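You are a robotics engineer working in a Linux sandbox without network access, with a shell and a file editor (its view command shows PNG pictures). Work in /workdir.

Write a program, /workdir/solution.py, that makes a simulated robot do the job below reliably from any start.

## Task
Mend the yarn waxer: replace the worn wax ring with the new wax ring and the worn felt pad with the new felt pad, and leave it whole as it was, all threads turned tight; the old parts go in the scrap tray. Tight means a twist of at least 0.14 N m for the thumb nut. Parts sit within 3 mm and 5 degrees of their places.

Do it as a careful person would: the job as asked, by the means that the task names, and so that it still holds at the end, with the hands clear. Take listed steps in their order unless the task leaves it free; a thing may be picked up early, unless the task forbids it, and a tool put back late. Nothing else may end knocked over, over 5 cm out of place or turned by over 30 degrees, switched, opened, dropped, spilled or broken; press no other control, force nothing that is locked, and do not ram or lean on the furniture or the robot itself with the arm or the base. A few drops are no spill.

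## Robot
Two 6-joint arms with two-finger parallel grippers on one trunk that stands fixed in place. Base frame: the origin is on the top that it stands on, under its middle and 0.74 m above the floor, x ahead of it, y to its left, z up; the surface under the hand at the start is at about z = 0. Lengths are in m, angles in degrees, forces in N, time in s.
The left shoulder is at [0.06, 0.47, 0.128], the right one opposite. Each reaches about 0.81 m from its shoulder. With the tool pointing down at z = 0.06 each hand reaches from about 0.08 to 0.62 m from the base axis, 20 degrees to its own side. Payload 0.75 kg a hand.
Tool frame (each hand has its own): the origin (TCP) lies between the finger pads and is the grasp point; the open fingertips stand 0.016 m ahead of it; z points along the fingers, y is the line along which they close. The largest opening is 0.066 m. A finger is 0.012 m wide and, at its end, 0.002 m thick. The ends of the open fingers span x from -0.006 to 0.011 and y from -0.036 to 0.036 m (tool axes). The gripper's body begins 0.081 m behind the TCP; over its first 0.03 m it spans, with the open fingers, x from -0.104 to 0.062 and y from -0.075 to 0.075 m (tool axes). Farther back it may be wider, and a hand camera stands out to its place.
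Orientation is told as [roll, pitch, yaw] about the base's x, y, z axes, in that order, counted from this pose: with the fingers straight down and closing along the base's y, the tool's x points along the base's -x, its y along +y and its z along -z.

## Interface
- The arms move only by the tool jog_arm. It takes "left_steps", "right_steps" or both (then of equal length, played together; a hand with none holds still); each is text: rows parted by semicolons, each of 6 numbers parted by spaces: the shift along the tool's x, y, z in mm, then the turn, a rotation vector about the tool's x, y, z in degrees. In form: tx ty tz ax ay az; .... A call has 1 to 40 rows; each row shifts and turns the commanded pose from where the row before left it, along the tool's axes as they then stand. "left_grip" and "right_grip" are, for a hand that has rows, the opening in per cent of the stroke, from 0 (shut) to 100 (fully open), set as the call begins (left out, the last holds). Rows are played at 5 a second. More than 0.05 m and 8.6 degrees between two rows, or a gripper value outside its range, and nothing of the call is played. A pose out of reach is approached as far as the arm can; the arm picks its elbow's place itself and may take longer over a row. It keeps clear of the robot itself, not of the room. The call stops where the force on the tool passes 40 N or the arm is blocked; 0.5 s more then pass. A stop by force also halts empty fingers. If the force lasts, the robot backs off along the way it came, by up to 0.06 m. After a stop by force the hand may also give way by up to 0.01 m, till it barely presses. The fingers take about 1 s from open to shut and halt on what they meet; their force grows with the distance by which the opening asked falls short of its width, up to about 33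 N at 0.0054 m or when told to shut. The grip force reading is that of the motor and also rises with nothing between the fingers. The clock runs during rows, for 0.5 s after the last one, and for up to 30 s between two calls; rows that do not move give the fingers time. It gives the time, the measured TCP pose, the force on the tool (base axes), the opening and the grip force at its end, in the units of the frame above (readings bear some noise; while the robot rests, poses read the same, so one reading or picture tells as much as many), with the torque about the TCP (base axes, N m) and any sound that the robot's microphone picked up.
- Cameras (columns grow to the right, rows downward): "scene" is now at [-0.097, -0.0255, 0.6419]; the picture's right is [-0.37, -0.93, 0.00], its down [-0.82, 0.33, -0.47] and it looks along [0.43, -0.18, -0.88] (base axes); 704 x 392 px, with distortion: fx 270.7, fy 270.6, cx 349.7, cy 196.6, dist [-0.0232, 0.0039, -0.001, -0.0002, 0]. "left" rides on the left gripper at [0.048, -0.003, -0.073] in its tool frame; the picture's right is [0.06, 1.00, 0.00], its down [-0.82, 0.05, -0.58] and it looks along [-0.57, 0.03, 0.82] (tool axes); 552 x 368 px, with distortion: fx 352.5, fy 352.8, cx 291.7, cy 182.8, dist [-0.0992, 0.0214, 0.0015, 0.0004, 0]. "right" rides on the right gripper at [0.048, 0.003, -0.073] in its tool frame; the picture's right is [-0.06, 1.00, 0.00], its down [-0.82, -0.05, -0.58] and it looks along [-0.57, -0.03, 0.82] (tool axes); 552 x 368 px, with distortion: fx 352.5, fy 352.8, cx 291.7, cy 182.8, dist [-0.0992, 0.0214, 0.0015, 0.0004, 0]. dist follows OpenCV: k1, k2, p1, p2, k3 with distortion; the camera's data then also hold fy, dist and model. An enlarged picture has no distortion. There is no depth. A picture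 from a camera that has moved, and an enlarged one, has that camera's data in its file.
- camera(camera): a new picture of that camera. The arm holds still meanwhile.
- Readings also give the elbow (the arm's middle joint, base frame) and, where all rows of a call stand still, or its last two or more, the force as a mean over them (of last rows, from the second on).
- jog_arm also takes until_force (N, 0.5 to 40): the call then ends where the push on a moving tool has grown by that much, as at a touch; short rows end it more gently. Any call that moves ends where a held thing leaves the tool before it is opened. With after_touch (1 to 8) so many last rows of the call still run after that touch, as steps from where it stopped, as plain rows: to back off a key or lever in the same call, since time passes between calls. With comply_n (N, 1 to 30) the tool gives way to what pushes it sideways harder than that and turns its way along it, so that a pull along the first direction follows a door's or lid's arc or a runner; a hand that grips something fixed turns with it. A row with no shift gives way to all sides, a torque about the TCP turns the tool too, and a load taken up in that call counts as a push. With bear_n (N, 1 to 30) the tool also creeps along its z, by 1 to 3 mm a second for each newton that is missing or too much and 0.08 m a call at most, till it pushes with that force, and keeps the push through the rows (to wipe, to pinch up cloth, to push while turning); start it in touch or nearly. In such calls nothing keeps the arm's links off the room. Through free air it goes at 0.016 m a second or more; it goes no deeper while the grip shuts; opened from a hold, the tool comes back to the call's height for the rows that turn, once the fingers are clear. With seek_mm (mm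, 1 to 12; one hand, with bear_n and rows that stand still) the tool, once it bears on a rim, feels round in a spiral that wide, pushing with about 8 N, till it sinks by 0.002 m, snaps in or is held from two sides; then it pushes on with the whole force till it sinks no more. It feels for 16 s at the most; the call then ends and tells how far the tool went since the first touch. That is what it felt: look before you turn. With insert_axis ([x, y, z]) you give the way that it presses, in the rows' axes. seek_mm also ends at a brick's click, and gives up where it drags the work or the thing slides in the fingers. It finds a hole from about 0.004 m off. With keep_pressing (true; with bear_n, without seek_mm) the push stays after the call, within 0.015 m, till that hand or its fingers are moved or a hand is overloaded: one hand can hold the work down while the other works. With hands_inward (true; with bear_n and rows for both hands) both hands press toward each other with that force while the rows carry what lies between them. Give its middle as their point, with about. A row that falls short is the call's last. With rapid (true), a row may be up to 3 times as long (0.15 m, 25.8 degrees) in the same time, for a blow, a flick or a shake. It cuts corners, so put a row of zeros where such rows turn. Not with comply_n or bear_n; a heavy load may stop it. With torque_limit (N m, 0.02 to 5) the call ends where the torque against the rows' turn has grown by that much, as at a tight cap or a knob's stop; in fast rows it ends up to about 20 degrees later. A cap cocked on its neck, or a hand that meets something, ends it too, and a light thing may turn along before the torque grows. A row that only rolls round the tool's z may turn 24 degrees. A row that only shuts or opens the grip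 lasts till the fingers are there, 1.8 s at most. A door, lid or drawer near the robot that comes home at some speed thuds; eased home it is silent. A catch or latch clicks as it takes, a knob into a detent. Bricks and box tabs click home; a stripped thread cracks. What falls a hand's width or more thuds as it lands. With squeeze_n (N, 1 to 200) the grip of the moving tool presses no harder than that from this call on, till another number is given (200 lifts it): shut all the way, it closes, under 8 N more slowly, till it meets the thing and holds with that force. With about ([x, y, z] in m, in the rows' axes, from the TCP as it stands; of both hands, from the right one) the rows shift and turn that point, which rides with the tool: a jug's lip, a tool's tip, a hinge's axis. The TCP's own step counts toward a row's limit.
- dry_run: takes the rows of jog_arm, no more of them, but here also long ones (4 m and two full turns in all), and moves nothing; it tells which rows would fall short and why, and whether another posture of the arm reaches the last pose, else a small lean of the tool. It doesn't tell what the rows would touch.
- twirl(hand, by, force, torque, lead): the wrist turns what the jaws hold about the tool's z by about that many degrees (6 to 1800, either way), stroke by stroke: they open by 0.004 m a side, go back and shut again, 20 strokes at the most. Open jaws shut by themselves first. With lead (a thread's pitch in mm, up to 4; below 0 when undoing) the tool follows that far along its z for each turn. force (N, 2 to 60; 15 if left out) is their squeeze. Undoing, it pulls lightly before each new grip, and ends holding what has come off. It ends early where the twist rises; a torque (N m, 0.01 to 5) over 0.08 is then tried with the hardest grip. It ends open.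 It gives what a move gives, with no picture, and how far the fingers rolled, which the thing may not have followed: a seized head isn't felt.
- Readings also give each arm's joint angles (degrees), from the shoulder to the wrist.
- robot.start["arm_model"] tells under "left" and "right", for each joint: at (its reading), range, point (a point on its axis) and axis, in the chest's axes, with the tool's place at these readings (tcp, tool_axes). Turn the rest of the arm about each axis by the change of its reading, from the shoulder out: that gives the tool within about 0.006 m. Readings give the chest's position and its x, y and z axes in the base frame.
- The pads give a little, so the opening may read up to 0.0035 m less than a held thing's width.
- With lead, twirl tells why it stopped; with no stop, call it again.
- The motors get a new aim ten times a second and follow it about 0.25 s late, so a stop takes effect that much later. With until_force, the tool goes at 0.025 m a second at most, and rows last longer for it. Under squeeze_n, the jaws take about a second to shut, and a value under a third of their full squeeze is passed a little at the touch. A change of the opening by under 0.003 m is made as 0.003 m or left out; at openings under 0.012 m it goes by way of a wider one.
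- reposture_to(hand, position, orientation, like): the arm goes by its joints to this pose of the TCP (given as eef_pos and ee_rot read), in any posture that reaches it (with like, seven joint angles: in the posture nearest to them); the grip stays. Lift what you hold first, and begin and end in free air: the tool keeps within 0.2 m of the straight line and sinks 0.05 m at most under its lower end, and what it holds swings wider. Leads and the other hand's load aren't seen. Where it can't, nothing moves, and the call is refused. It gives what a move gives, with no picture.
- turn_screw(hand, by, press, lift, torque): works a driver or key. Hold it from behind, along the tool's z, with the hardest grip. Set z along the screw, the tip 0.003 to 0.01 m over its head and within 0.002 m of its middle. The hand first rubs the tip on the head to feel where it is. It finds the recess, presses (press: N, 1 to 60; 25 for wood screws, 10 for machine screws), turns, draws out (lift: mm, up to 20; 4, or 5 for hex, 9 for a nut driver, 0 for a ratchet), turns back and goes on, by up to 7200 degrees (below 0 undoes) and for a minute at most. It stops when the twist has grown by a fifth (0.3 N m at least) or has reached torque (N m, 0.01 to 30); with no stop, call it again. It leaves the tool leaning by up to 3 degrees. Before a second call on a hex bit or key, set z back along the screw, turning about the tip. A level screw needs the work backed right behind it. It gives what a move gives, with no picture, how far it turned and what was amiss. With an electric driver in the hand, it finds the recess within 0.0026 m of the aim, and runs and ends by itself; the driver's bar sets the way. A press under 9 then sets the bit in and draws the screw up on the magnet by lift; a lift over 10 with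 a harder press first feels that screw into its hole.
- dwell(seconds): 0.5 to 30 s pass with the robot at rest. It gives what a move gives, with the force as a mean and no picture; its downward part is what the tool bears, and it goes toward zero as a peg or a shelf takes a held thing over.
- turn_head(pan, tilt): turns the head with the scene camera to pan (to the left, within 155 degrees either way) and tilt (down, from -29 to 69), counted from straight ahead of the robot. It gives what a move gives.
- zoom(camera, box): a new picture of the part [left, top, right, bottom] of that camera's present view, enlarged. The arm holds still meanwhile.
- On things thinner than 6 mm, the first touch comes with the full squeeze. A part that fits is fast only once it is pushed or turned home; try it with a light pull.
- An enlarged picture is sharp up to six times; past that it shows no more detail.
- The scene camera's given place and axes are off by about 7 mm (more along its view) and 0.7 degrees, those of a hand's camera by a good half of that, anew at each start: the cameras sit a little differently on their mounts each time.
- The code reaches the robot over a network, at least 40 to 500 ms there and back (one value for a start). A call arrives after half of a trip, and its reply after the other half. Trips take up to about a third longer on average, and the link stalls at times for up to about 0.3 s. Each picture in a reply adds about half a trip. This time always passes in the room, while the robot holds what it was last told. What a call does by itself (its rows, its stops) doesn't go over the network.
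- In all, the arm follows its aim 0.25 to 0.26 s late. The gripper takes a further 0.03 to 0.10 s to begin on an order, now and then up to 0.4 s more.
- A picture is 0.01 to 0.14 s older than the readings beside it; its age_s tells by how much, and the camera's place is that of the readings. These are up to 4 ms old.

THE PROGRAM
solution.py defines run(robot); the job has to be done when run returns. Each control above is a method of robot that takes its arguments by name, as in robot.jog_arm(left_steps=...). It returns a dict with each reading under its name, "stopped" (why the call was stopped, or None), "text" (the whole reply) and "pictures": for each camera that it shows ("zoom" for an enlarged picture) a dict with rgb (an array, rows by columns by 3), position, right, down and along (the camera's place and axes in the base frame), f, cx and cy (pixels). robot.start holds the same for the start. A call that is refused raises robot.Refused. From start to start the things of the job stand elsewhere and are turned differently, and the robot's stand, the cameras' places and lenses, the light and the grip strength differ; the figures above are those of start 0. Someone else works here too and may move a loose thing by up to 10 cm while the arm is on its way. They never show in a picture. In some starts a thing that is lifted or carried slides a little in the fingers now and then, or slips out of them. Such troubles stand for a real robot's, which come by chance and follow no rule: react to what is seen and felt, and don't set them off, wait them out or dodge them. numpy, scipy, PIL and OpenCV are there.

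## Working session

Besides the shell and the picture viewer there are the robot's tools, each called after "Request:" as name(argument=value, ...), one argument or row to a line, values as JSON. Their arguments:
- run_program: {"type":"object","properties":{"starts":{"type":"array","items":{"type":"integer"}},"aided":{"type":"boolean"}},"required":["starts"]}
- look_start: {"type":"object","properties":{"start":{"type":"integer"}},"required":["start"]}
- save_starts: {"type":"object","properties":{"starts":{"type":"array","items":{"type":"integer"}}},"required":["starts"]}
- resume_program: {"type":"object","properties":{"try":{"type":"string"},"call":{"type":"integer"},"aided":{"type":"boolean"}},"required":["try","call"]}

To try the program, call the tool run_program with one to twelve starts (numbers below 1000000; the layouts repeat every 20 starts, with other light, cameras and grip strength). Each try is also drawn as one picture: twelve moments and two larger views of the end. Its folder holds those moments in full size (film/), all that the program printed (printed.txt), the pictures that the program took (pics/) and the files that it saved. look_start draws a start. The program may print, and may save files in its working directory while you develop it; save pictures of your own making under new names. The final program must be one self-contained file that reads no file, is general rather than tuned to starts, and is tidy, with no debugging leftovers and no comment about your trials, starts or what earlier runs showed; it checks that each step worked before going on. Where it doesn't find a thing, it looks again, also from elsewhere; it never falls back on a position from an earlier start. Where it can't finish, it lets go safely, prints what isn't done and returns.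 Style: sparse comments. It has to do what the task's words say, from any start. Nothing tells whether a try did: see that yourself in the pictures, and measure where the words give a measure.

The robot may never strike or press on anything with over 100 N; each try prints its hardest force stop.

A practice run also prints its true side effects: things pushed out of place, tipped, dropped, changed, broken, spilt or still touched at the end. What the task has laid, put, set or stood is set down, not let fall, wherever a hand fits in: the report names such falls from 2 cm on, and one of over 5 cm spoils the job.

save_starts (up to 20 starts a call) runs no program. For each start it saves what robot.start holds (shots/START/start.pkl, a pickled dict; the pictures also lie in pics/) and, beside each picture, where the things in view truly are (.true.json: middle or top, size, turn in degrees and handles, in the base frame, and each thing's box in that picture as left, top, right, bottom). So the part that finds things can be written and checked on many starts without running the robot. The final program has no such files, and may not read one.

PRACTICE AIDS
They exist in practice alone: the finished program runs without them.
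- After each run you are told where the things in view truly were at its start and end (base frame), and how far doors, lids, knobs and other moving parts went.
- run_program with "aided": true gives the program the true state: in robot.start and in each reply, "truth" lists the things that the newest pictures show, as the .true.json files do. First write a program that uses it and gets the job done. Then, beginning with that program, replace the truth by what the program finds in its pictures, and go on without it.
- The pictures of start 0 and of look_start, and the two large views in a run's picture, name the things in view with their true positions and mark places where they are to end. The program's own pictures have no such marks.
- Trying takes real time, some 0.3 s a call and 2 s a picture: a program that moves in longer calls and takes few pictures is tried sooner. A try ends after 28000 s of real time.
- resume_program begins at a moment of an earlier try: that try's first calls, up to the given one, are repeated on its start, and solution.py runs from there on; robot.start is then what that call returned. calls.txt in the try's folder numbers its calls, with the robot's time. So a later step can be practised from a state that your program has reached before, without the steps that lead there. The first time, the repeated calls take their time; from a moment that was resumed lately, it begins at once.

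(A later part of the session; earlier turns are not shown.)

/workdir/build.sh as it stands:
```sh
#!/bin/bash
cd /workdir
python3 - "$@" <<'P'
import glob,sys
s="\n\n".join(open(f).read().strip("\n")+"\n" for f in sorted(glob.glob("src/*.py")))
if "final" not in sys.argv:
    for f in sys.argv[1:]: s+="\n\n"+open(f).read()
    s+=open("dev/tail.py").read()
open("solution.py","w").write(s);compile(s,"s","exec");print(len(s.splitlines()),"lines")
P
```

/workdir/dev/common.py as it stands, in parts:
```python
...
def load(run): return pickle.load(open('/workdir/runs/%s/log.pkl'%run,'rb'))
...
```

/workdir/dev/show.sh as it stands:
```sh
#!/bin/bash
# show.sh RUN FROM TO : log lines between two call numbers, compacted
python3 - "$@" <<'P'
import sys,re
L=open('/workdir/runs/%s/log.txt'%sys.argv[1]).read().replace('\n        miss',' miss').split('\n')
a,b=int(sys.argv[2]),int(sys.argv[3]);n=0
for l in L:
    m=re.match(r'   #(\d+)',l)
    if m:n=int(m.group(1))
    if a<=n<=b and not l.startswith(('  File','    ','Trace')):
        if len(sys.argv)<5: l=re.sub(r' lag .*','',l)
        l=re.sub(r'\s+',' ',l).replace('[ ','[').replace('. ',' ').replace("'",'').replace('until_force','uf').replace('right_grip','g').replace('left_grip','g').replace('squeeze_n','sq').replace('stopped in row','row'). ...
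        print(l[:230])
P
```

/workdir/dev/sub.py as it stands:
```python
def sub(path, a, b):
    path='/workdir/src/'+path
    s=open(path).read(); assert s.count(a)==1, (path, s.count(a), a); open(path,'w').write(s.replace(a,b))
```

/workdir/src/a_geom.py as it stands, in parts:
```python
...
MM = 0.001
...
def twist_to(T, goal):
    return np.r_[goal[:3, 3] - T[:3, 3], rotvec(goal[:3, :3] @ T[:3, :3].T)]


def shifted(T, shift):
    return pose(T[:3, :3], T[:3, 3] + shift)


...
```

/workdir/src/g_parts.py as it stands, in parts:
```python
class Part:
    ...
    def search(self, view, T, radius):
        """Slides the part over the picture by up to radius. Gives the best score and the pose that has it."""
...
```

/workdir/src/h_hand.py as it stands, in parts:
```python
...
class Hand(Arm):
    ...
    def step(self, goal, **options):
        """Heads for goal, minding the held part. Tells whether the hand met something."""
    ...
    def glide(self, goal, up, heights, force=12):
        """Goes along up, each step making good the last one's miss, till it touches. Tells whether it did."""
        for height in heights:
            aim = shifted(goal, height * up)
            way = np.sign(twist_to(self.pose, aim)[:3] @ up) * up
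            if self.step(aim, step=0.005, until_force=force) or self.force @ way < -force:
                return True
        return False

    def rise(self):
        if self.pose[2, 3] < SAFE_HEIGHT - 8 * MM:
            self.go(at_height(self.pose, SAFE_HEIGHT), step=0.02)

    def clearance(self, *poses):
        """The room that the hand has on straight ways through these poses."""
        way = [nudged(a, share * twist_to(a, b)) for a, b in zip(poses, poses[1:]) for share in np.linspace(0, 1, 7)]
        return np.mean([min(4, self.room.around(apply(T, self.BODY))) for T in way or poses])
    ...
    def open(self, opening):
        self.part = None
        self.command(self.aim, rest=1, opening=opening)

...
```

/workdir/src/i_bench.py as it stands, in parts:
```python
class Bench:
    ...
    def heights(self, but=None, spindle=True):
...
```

```bash
cd /workdir && dev/show.sh 044_start33 128 152 | cut -c1-190; echo ...; dev/show.sh 044_start33 382 428 | cut -c1-190
```

```text
 #128 r [-1 0.4 10.3 -0.1 0 -0.1] {uf: 10} p [263.2 -143.8 21.5] F [0.3 -0.1 1.5] tz 0.01 w 28.5/33.0 miss [-0.4 -0.3 0.1]
 #129 r [-0.4 -0.3 12.1 -0.2 -0.1 -0 ] {uf: 10} p [263.9 -142 17.3] F [0.8 1.5 0.2] tz 0.02 w 28.5/33.1 STOP touch miss [0.4 1.5 8 ]
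 #130 r [0 0 0 0 0 0.] p [263.9 -142 17.3] F [1.7 1.8 0.5] tz 0.01 w 28.5/32.8 
 #131 r [0 0 0 0 0 0.] {g: 63.54} p [264.3 -142.6 17.1] F [-1 -0.2 -0.6] tz 0.00 w 42.1/0.1 
 #132 r [-2.4 -1 -26.4 0.1 -0.8 0.1] p [263.3 -143.5 35.9] F [0.5 1.4 -4.1] tz -0.01 w 42.1/0.0 miss [-1.4 -0.8 -1.3]
 #133 r [2.2 -3.1 -117 0.3 0 0.5] p [262.7 -142.8 153.1] F [0.9 0.8 -3.2] tz 0.00 w 42.1/0.1 miss [-1.7 0.6 0.4]
park brass weight (after #133)
fetch brass weight (after #133)
take_hold right brass weight (after #133)
look_at_waxer right (after #133)
 #134 r [-88.5 -10 5.9 0.7 1 2.2] {g: 100.0} p [313.9 -69.7 156.2] F [-3.5 -6.1 -1.1] tz 0.02 w 65.9/0.0 miss [-0.3 0.7 0.3]
 #135 camera {camera: right}
 waxer[135] True share 0.98 [346.2 -8 -0 ] tilt 0.03 -true [-2.8 3 ]
 #136 r [-71.5 -0.6 14.6 -0.2 -0.2 0.7] {uf: 20} p [352.7 -9.8 139.7] F [-5.3 -9 -2.6] tz 0.00 w 65.9/0.0 miss [-0 -1.2 -0.4]
close_on right brass weight (after #136)
 #137 r [-0.3 1.6 26.5 -0.3 0.5 -0 ] {uf: 20, g: 75.64} p [353.5 -9 115.3] F [0.4 3 1.7] tz -0.01 w 49.9/0.0 miss [0.8 -0.3 -2.8]
 #138 camera {camera: right}
 waxer[138] True share 0.96 [347.4 -6.8 0.1] tilt 0.04 -true [-1.6 4.2]
 #139 r [-0.1 -0.2 -9.4 -0.2 -1.7 -0.3] {uf: 12} p [352.9 -9.2 109.2] F [1 3 0.9] tz 0.02 w 49.9/0.0 STOP touch miss [-1.1 -0.5 -1.7]
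TROUBLE the fingers met something beside the brass weight (after #139)
recover brass weight (after #139)
survey (after #139)
 #140 r [0.3 -0.9 -38.7 -0 0.4 0.3] p [352.5 -9 152.6] F [-6.2 -9.4 -2.7] tz -0.02 w 49.9/0.0 miss [-0.4 -0.1 0.9]
 #141 r [279.6 -359.2 -49.2 -0.7 0.5 57.4] p [303.6 -478.9 208.2] F [2.8 -0.1 0 ] tz 0.01 w 49.9/0.1 miss [4.6 -2.7 -0.3]
 #142 zoom {camera: scene, box: [131, 98, 595, 296]}
 #143 zoom {camera: scene, box: [286, 133, 392, 188]}
 waxer[143] True share 0.93 [346.8 -7 -0 ] tilt 0.02 -true [-2.2 4 ]
 survey True [315 -285.] [340 260.]
look_for brass weight (after #143)
 find[143] find_on_spindle brass weight 10 score 0.81 at [346.4 -6.9 78.4] moved [-0.4 0.1 0.5] tilt 1 -true [-2.7 4.1 0.4]
park brass weight (after #143)
fetch brass weight (after #143)
take_hold right brass weight (after #143)
look_at_waxer right (after #143)
 #144 r [-191.6 346.5 38.5 2.7 -1.1 -58.6] {g: 100.0} p [304.8 -68.1 158.9] F [-3.8 -6.3 -1 ] tz -0.04 w 65.9/0.1 miss [-10.1 2.7 2.5]
 #145 camera {camera: right}
 waxer[145] True share 0.99 [347 -7 -0.1] tilt 0.00 -true [-2 4.]
 #146 r [-74.5 -11.4 17.3 -2.1 -0.2 1.1] {uf: 20} p [353.2 -10.4 141.3] F [-5.2 -8.9 -1.9] tz -0.02 w 65.9/0.1 miss [-0.4 -1.7 0.6]
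close_on right brass weight (after #146)
 #147 r [-1.5 2.1 23.7 0.6 -0.1 -0.7] {uf: 20, g: 75.64} p [355.2 -9.5 115.3] F [2.1 4.4 2 ] tz -0.01 w 49.9/0.0 miss [1.6 -0.7 -3.8]
 #148 camera {camera: right}
 waxer[148] True share 0.99 [347.7 -6.4 0.1] tilt 0.03 -true [-1.3 4.6]
 #149 r [0.7 1.5 -6.6 0.1 -1.4 -0.2] {uf: 12} p [354.4 -9.7 110.5] F [7.1 12 0.8] tz -0.01 w 49.9/0.2 miss [0.3 -1.2 -1 ]
 #150 r [-1.1 1.3 11.6 -0.2 -0.1 -0.1] {uf: 12} p [354 -8 102.] F [4.9 8.7 1.6] tz 0.01 w 49.9/0.1 miss [-0.1 0.5 1.5]
 #151 r [0.6 -0.7 14 -0.2 1.1 0.1] {uf: 12} p [352.6 -8 96.1] F [-0.5 -2.7 -0.6] tz 0.04 w 49.9/0.0 miss [-1.5 0.6 0.7]
 #152 r [-2.6 -2 -2.4 0.2 -0.4 0.1] p [354.1 -6.1 101.1] F [-5.2 -8.2 -1.7] tz -0.01 w 49.9/0.0 miss [-0 2.5 5.7]
...
 #382 camera {camera: right}
 find[382] identify new felt pad 3 score 0.96 at [217.2 28.1 -1.3] moved [-2.7 7.4 -1.3] tilt 1 -true [-1.8 3 -1.8]
 find[382] identify new felt pad 66 score 1.01 at [217.6 29.1 -2.7] moved [-2.3 6.9 -8 ] tilt 6 -true [-1.7 3.8 -3.2]
close_on right new felt pad (after #382)
 #383 r [-30.3 9.8 32.1 -0.3 -2.2 -0.5] {uf: 20, g: 72.16} p [223 25.9 33.3] F [-1 -4.3 1.1] tz 0.01 w 48.4/0.0 miss [-0.1 0.2 0.7]
 #384 camera {camera: right}
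 find[384] measure new felt pad 1 score 1.00 at [217.4 28 -1.5] moved [0.2 -0.1 -0.1] tilt 3 -true [-1.6 2.8 -2 ]
 #385 r [4.3 -0.2 1.7 0.5 -1.8 -0.1] {uf: 12} p [221.9 21.6 17.5] F [3.9 8.2 -1.8] tz 0.00 w 48.4/0.1 miss [-1.1 -3.4 -7.1]
 #386 r [-5.8 -0.6 -3.1 0.1 -1.4 -0.1] {uf: 12} p [223 23.8 18.9] F [1.5 3 -2.1] tz -0.02 w 48.4/0.0 miss [-0.1 -1.5 -0.2]
 #387 r [1.4 0.5 16 -0.4 1 0.1] {uf: 12} p [223.2 27.5 19.1] F [-0.6 -4 1 ] tz 0.02 w 48.4/0.1 miss [0.1 2 5.1]
 #388 r [2.7 -0.4 4.8 -0.1 1 0 ] p [222.7 25.5 13.5] F [-2.5 -6.9 0 ] tz 0.04 w 48.4/0.1 miss [-0.4 0 -0.6]
 #389 r [0 0 0 0 0 0.] {sq: 1.8, g: 0.0} p [222.4 25.6 13.3] F [-0.5 -3.5 2.1] tz -0.01 w 29.6/1.1 
 #390 r [-3.8 -0.9 -31.7 0.1 -1.3 0.1] p [221.6 24.6 27.5] F [0.4 1.7 -3.9] tz 0.00 w 29.6/1.0 miss [-0.9 -1.1 -5.8]
 #391 camera {camera: right}
 find[391] measure_hold new felt pad 15 score 1.14 at [217.1 27.7 10.9] moved [0.3 0.1 -2 ] tilt 6 -true [-1.1 4.2 -3.6]
 find[391] measure_hold new felt pad 1 score 1.14 at [217.1 27.5 11.1] moved [0.3 -0 -1.8] tilt 5 -true [-1.1 4.1 -3.4]
put_on right (after #391)
bring_over_stud right (after #391)
 #392 r [-3.3 -2.8 -112.6 0.1 1.2 0.4] p [221.2 27.2 143 ] F [0.5 1.7 -2 ] tz -0.01 w 29.6/0.9 miss [-2.1 1.2 -8.7]
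 #393 r [-13.1 -137.3 -5.9 0.7 1.7 17.1] p [358.1 -10.2 167.7] F [-4.5 -6.3 -2.4] tz 0.01 w 29.6/1.1 miss [4.3 -1.5 16 ]
 #394 r [-0.8 6.3 25.6 -1.8 4.4 -0.2] {uf: 20} p [354.1 -6.1 142.2] F [-4.1 -6.5 -1.8] tz 0.04 w 29.6/0.7 miss [-0.5 1.9 0.4]
 #395 camera {camera: right}
 find[395] measure_hold new felt pad 15 score 1.20 at [347.8 -3.8 125.8] moved [-0 -0 -0.] tilt 0 -true [-1.2 6.1 -1.7]
 find[395] measure_hold new felt pad 1 score 1.20 at [347.8 -3.8 125.8] moved [-0 -0 -0.] tilt 0 -true [-1.2 6.1 -1.7]
 waxer[395] True share 1.00 [348.3 -5.8 0.1] tilt 0.03 -true [-0.7 5.2]
 #396 r [-1.2 -1.4 -16.2 0.2 -2.9 -0 ] {uf: 12} p [353.8 -5.7 128 ] F [8 13.5 1.7] tz 0.01 w 29.6/1.2 STOP touch miss [-1.3 1.9 -8.4]
slide right (after #396)
 #397 r [1.1 -2.7 3.6 0.2 -0.4 0.1] {uf: 12} p [353.2 -7.6 125.5] F [7.5 12 1.1] tz 0.01 w 29.6/1.1 miss [-1.9 0.1 4.9]
 #398 r [-1.4 -1.3 23 0 2.8 -0.1] {uf: 12} p [353.5 -7.9 117.1] F [4.9 7.2 1.7] tz -0.01 w 29.6/1.5 STOP touch miss [-1.6 -0.2 3.7]
 #399 camera {camera: right}
 find[399] measure_hold new felt pad 15 score 1.09 at [347.2 -5.6 101.1] moved [-0.1 -0.1 0.2] tilt 0 -true [-1.8 5.4 -1.4]
 find[399] measure_hold new felt pad 1 score 1.09 at [347.2 -5.6 101.2] moved [-0.1 -0.1 0.2] tilt 0 -true [-1.8 5.4 -1.3]
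TROUBLE the new felt pad doesnt go on the spindle (after #399)
recover new felt pad (after #399)
survey (after #399)
 #400 r [2.1 0.6 -38.7 -0.1 -0.4 0.3] p [353.7 -6.7 161.8] F [-3 -4.2 -1.7] tz 0.03 w 29.6/1.4 miss [-0.4 0.1 9.9]
 #401 r [288.4 -353.2 -28.4 -1.2 -1.1 57.7] p [295.3 -476.2 204.5] F [4.4 -0.7 0.8] tz 0.00 w 29.6/1.6 miss [-2.2 -0.4 -3.2]
 #402 zoom {camera: scene, box: [132, 98, 595, 296]}
 #403 zoom {camera: scene, box: [286, 132, 392, 188]}
 waxer[403] True share 0.98 [348.5 -5.9 -0 ] tilt 0.08 -true [-0.5 5.1]
 survey True [315 -285.] [340 260.]
install new felt pad (after #403)
fetch new felt pad (after #403)
put_on right (after #403)
bring_over_stud right (after #403)
 #404 r [-262.1 375.9 37.7 3 -1.7 -57.6] p [348.5 -6.2 150.3] F [-5.3 -9 -2.3] tz -0.02 w 29.6/1.1 miss [-6.1 1.8 -1.6]
 #405 r [-2.7 -7.9 8.5 -2.7 2.1 0.4] {uf: 20} p [358 -7.4 142.7] F [-5.6 -7.7 -2.4] tz -0.05 w 29.6/0.9 miss [2.5 -0.1 0.6]
 #406 camera {camera: right}
 find[406] measure_hold new felt pad 15 score 1.21 at [352.1 -5.3 126.5] moved [0.1 0 -0 ] tilt 0 -true [-0.9 5.7 -2 ]
 find[406] measure_hold new felt pad 1 score 1.21 at [352.1 -5.3 126.5] moved [0.1 0.1 -0 ] tilt 0 -true [-0.9 5.7 -2 ]
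 waxer[406] True share 1.00 [348.4 -5.9 0 ] tilt 0.03 -true [-0.6 5.1]
 #407 r [3.2 4.3 -2.9 -0.2 -1.1 -0.3] {uf: 12} p [357.1 -8.6 134 ] F [-5.9 -10 -2 ] tz -0.02 w 29.6/1.2 STOP touch miss [2 -1 -2.2]
slide right (after #407)
 #408 r [0.1 2.9 6.7 -0.1 -0.8 -0.2] {uf: 12} p [355.5 -7.9 116 ] F [-0.4 1.3 -0.5] tz 0.00 w 26.9/5.2 STOP touch miss [0.4 -0.2 -7.6]
 #409 camera {camera: right}
 find[409] measure_hold new felt pad 15 score 0.92 at [352.7 -1.8 95.5] moved [3.3 4 -4.8] tilt 13 -true [1 8.5 -9.1]
 find[409] measure_hold new felt pad 1 score 0.84 at [349.6 -5.3 101.8] moved [0.2 0.5 1.6] tilt 2 -true [-1.4 5.6 -2.7]
TROUBLE the new felt pad doesnt go on the spindle (after #409)
recover new felt pad (after #409)
survey (after #409)
 #410 r [12 0.8 -35.8 -0.2 0 0.3] p [350.5 -14.2 148.4] F [-1.1 -1.2 -2.7] tz 0.03 w 26.5/4.6 miss [-5.9 -7.3 -3.6]
 #411 r [281.3 -347.4 -34.3 -1.2 -5.1 56.6] p [290 -475.6 207.2] F [3.4 0.5 0.2] tz 0.03 w 26.5/2.7 miss [-7.5 0.1 -0.3]
 #412 zoom {camera: scene, box: [131, 98, 596, 296]}
 #413 zoom {camera: scene, box: [286, 132, 392, 188]}
 waxer[413] True share 0.97 [348.5 -5.9 0 ] tilt 0.06 -true [-0.5 5.1]
 survey True [315 -285.] [340 260.]
install new felt pad (after #413)
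fetch new felt pad (after #413)
put_on right (after #413)
bring_over_stud right (after #413)
 #414 r [-262.5 374.4 49.1 2.9 0.9 -57.6] p [346.7 -6 148.7] F [-4.9 -8.3 -2.2] tz -0.01 w 26.9/3.8 miss [-7.7 2.5 -3.3]
 #415 r [-14 -9.5 5.8 -3.7 -2 0.7] {uf: 20} p [362 1.9 143.5] F [-5.7 -8 -2.5] tz -0.05 w 26.9/3.2 miss [6.2 9.2 3.5]
 #416 camera {camera: right}
 find[416] measure_hold new felt pad 15 score 1.00 at [358.1 7 126.3] moved [1.1 1.1 -2.9] tilt 6 -true [-0.3 6.7 -3.3]
 find[416] measure_hold new felt pad 1 score 1.02 at [357.8 6.8 126.8] moved [0.8 0.9 -2.3] tilt 6 -true [-0.4 6.4 -2.7]
 waxer[416] True share 1.00 [348.4 -5.7 0.1] tilt 0.03 -true [-0.6 5.3]
 #417 r [12.3 2.8 -1.3 -0.1 5.2 0.1] {uf: 12} p [354.9 -7.8 144.7] F [-2.8 -4.6 -0.8] tz -0.02 w 26.9/4.5 miss [0.1 -0 7.7]
 #418 r [-1.1 -0.3 15.8 0.3 1.6 0.2] {uf: 12} p [355.5 -7.8 129.8] F [-0.3 -0.8 0.8] tz 0.02 w 26.9/4.2 miss [0.8 -0 -2.3]
 #419 r [0.2 0.6 -17.4 -0.1 -3.4 -0.1] {uf: 12} p [355.4 -6.6 120.6] F [6.5 9.7 2.8] tz -0.01 w 26.9/4.6 STOP touch miss [0.6 1.5 -7.3]
slide right (after #419)
 #420 r [1.7 -0.3 3 0.1 -0.1 -0 ] {uf: 12} p [354.1 -9 114.2] F [8.4 12.5 2 ] tz 0.03 w 26.9/4.4 miss [-0.6 -0.7 0.3]
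 #421 camera {camera: right}
 find[421] measure_hold new felt pad 15 score 0.98 at [351.5 -1.3 89.9] moved [2.9 4.6 -7.2] tilt 15 -true [1.2 9.6 -10.7]
 find[421] measure_hold new felt pad 1 score 0.90 at [348.7 -5.7 97 ] moved [0 0.1 -0.1] tilt 1 -true [-1.3 6.3 -3.5]
lower right (after #421)
slide right (after #421)
 #422 r [-2 0.3 22.7 0.1 1.8 -0 ] {uf: 10} p [354.1 -8.4 107.2] F [2.7 5.8 1.8] tz 0.00 w 26.9/3.8 STOP touch miss [-0.6 0 4.2]
slide right (after #422)
 #423 r [-1.2 -0.9 17.3 -0.1 1.4 0 ] {uf: 14} p [354 -9.1 98.1] F [4 7.3 9.1] tz 0.03 w 26.9/4.0 miss [-0.7 -0.6 0.2]
 #424 r [-1.8 -0.4 9.3 -0.1 0.1 -0.1] {uf: 14} p [354.1 -8.4 91.2] F [1.6 2.5 6.9] tz -0.03 w 26.9/2.9 miss [-0.6 0.2 2.6]
 #425 r [-1 -0.5 1.4 0 -1.2 0.1] {uf: 14} p [354.4 -8.2 82.6] F [1.5 2.5 4.3] tz 0.01 w 24.2/2.7 miss [-0.3 0.5 3.3]
 #426 r [-0.8 -0.7 22 0.1 1.2 -0 ] {uf: 14} p [354.3 -8.2 82.8] F [-5 -7.8 -5.2] tz -0.04 w 24.2/3.6 STOP touch miss [-0.4 0.5 12.8]
 #427 r [0 0 0 0 0 0.] p [354.2 -8.2 83 ] F [-5.2 -8.7 -5.1] tz 0.01 w 24.2/3.4 
 #428 r [0 0 0 0 0 0.] {g: 66.11} p [348.1 -4.3 83.1] F [-2.4 -2.5 0.7] tz -0.02 w 43.3/0.0 
```

```bash
cd /workdir && python3 - <<'E'
import pickle
C=pickle.load(open('runs/044_start33/cmds.pkl','rb'))
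for c in C:
    if c[7]: print(c[0], c[7][:330], c[8])
E
```

```text
129 stopped in row 3 (right hand): the force on the tool changed by as much as was asked; the commanded pose now lies on the row's line, as far along as the tool got [0.8 1.5 0.2]
139 stopped in row 2 (right hand): the force on the tool changed by as much as was asked; the commanded pose now lies on the row's line, as far along as the tool got [1.  3.  0.9]
167 stopped in row 3 (right hand): the force on the tool changed by as much as was asked; the commanded pose now lies on the row's line, as far along as the tool got [-0.1  0.5 -0.1]
193 stopped in row 3 (right hand): the force on the tool changed by as much as was asked; the commanded pose now lies on the row's line, as far along as the tool got [-0.6 -1.3 -1.2]
218 stopped in row 3 (right hand): the force on the tool changed by as much as was asked; the commanded pose now lies on the row's line, as far along as the tool got [1.  0.4 2.8]
252 stopped in row 3 (right hand): the force on the tool changed by as much as was asked; the commanded pose now lies on the row's line, as far along as the tool got [ 0.2  0.4 -1.1]
282 stopped in row 3 (left hand): the force on the tool changed by as much as was asked; the commanded pose now lies on the row's line, as far along as the tool got [-1.4  6.7 -0.1]
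307 stopped in row 2 (right hand): the force on the tool changed by as much as was asked; the commanded pose now lies on the row's line, as far along as the tool got [-3.7 -6.1 -2.5]
308 stopped in row 3 (right hand): it sank and bears again, or is held from two sides; the commanded pose is now the measured one [2.1 3.1 2.7]
317 stopped in row 2 (right hand): the force on the tool changed by as much as was asked; the commanded pose now lies on the row's line, as far along as the tool got [-4.  -6.9 -1.3]
348 stopped in row 4 (right hand): the force on the tool changed by as much as was asked; the commanded pose now lies on the row's line, as far along as the tool got [-4.5 -6.6 -1.1]
373 stopped in row 3 (left hand): the force on the tool changed by as much as was asked; the commanded pose now lies on the row's line, as far along as the tool got [ 0.5 -4.   2.4]
396 stopped in row 4 (right hand): the force on the tool changed by as much as was asked; the commanded pose now lies on the row's line, as far along as the tool got [ 8.  13.5  1.7]
398 stopped in row 5 (right hand): the force on the tool changed by as much as was asked; the commanded pose now lies on the row's line, as far along as the tool got [4.9 7.2 1.7]
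407 stopped in row 2 (right hand): the force on the tool changed by as much as was asked; the commanded pose now lies on the row's line, as far along as the tool got [ -5.9 -10.   -2. ]
408 stopped in row 2 (right hand): the force on the tool changed by as much as was asked; the commanded pose now lies on the row's line, as far along as the tool got [-0.4  1.3 -0.5]
419 stopped in row 4 (right hand): the force on the tool changed by as much as was asked; the commanded pose now lies on the row's line, as far along as the tool got [6.5 9.7 2.8]
422 stopped in row 5 (right hand): the force on the tool changed by as much as was asked; the commanded pose now lies on the row's line, as far along as the tool got [2.7 5.8 1.8]
426 stopped in row 4 (right hand): the force on the tool changed by as much as was asked; the commanded pose now lies on the row's line, as far along as the tool got [-5.  -7.8 -5.2]
450 stopped in row 1 (right hand): the force on the tool changed by as much as was asked; the commanded pose now lies on the row's line, as far along as the tool got [6.  9.8 0.6]
454 stopped in row 3 (right hand): the force on the tool changed by as much as was asked; the commanded pose now lies on the row's line, as far along as the tool got [-5.2 -7.9 -3.5]
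455 stopped in row 4 (right hand): the force on the tool changed by as much as was asked; the commanded pose now lies on the row's line, as far along as the tool got [-6.1 -8.9 -2.9]
485 stopped in row 5 (right hand): the force on the tool changed by as much as was asked; the commanded pose now lies on the row's line, as far along as the tool got [-5.9 -8.7 -2.9]
523 stopped in row 1 (right hand): the force on the tool changed by as much as was asked; the commanded pose now lies on the row's line, as far along as the tool got [-2.3 -3.  -1.5]
572 stopped in row 1 (right hand): the force on the tool changed by as much as was asked; the commanded pose now lies on the row's line, as far along as the tool got [-5.4 -8.7 -0.7]
588 stopped in row 15 (right hand): the torque grew by the amount asked; the commanded pose is now the measured one [-5.2 -8.1 -0.9]
```

```bash
cd /workdir && python3 - <<'E'
import re,glob
for f in sorted(glob.glob('runs/044*/log.txt')):
    L=open(f).read().replace('\n        miss',' miss').split('\n')
    ctx='';out=[]
    for l in L:
        if not l.startswith(' '):
            w=l.split(' ')[0]
            if w not in('slide',): ctx=w
        if 'STOP' in l and 'miss' in l:
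            m=np=re.search(r'miss \[([^\]]*)\]',l).group(1).split()
            out.append('%s:%s'%(ctx[:5],m[2]))
    print(f.split('/')[1],' '.join(out))
E
```

```text
044_start26 set_d:7.8 set_d:8.3 set_d:8.1 set_d:3.6 set_d:7.2 lower:4.9 lower:6.3 bring:8.3
044_start27 set_d:7.3 set_d:9.3 set_d:6.6 set_d:3.4 set_d:8.8 lower:3.4 lower:4.4 set_d:14.8 lower:-0.7 lower:14.1 lower:6. bring:6.2
044_start28 set_d:8.7 set_d:7.9 set_d:6. set_d:5.7 set_d:9.8 set_d:6.9 lower:4.2 set_d:5.6 lower:14.4 lower:6.5 bring:7.5
044_start29 set_d:8.8 set_d:8.9 set_d:8.5 set_d:3.5 set_d:1.6 set_d:7.7 set_d:8.6 lower:5.8 lower:11.2 set_d:6. lower:11.5 lower:6.2 bring:12.4
044_start30 set_d:7.2 set_d:7.8 set_d:7.1 set_d:3.4 set_d:7.5 set_d:7.7 lower:6. lower:3.4 set_d:13.5 lower:13.5 lower:6.6
044_start31 set_d:7.9 set_d:7.4 set_d:6.4 set_d:2.7 set_d:6.1 set_d:7.6 lower:5.5 lower:4. set_d:6.7 set_d:11. lower:1. lower:12.1 lower:5.8
044_start32 set_d:7.2 set_d:8.3 set_d:5.7 set_d:12.9 set_d:7. set_d:9.4 lower:6. lower:6.7 set_d:7.6 lower:4.2 lower:6.3 grip_:1.
044_start33 set_d:8. close:-1.7 set_d:7.4 set_d:8. set_d:12. set_d:8.5 set_d:8.6 bring:3.7 lower:5.2 lower:16. set_d:8.5 bring:-8.4 bring:3.7 bring:-2.2 bring:-7.6 bring:-7.3 lower:4.2 lower:12.8 bring:-9.5 lower:14.9 lower:12.4 bring:13.4 grip_:1. grip_:1.
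044_start34 set_d:7.2 set_d:7.6 set_d:7.4 set_d:5.4 set_d:8.1 set_d:8.9 bring:5.5 lower:5.9 lower:5.4 set_d:6. bring:6.2 lower:4.8 lower:3.9 bring:7.1 grip_:0.9
044_start35 set_d:8.5 set_d:7.2 set_d:6.3 set_d:2.8 set_d:6.3 set_d:8.4 lower:4.4 bring:-42.2 lower:4.3 set_d:6.5 lower:14.4 bring:2.1 lower:6.8 bring:7.1
044_start36 set_d:6.3 set_d:8.7 set_d:7.3 set_d:3.1 set_d:5.8 set_d:8.6 lower:4.5 lower:3.7 set_d:6.9 lower:6.3 bring:7.
044_start37 set_d:7.8 set_d:7.8 set_d:6.5 set_d:3.8 set_d:6. set_d:10.5 lower:5. set_d:6.8 lower:12.3 lower:5.3 bring:12.5
```

```bash
cd /workdir && python3 - <<'E'
exec(open('/workdir/dev/sub.py').read())
sub('h_hand.py','''        """Goes along up, each step making good the last one's miss, till it touches. Tells whether it did."""
        for height in heights:
            aim = shifted(goal, height * up)
            way = np.sign(twist_to(self.pose, aim)[:3] @ up) * up
            if self.step(aim, step=0.005, until_force=force) or self.force @ way < -force:
                return True
        return False
''','''        """Goes along up, each step making good the last one's miss, till it touches. Tells whether it did.

        The joints' friction stops calls too, so a stop counts only where a second try gets no further.
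        """
        way = up * np.sign(twist_to(self.pose, goal)[:3] @ up + heights[-1])
        for height in heights:
            aim, left, stopped = shifted(goal, height * up), np.inf, True
            aim = shifted(aim, max(0, twist_to(aim, self.pose)[:3] @ way) * way)
            while stopped and left > 1.5 * MM:
                stopped = self.step(aim, step=0.005, until_force=force)
                before, left = left, twist_to(self.pose, aim)[:3] @ way
                if self.force @ way < -force or (stopped and left > before - 1.5 * MM):
                    return True
        return False
''')
E
./build.sh; grep -n "^[a-z]" runs/044_start29/log.txt | sed -n 1,400p | grep -n "pick\|set_down\|look_for\|TROUBLE" | cut -c1-80 | tr '\n' ';' | cut -c1-1500
```

```text
1781 lines
7:34:look_for new wax ring (after #16);9:40:look_for new felt pad (after #17);30:174:set_down right  (after #97);38:231:set_down right  (after #122);46:290:set_down right  (after #148);49:314:pick right worn felt pad  (after #159);52:348:set_down right  (after #173);64:435:set_down right  (after #209);69:463:pick right worn wax ring  (after #220);73:510:set_down right  (after #240);78:540:pick left new wax ring  (after #252);80:567:set_down left  (after #264);81:589:pick right new wax ring  (after #275);93:669:pick right porcelain disc  (after #308);105:745:pick left new felt pad  (after #339);107:772:set_down left  (after #351);108:796:pick right new felt pad  (after #363);121:884:pick right brass weight  (after #400);134:955:pick right thumb nut  (after #428);
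```

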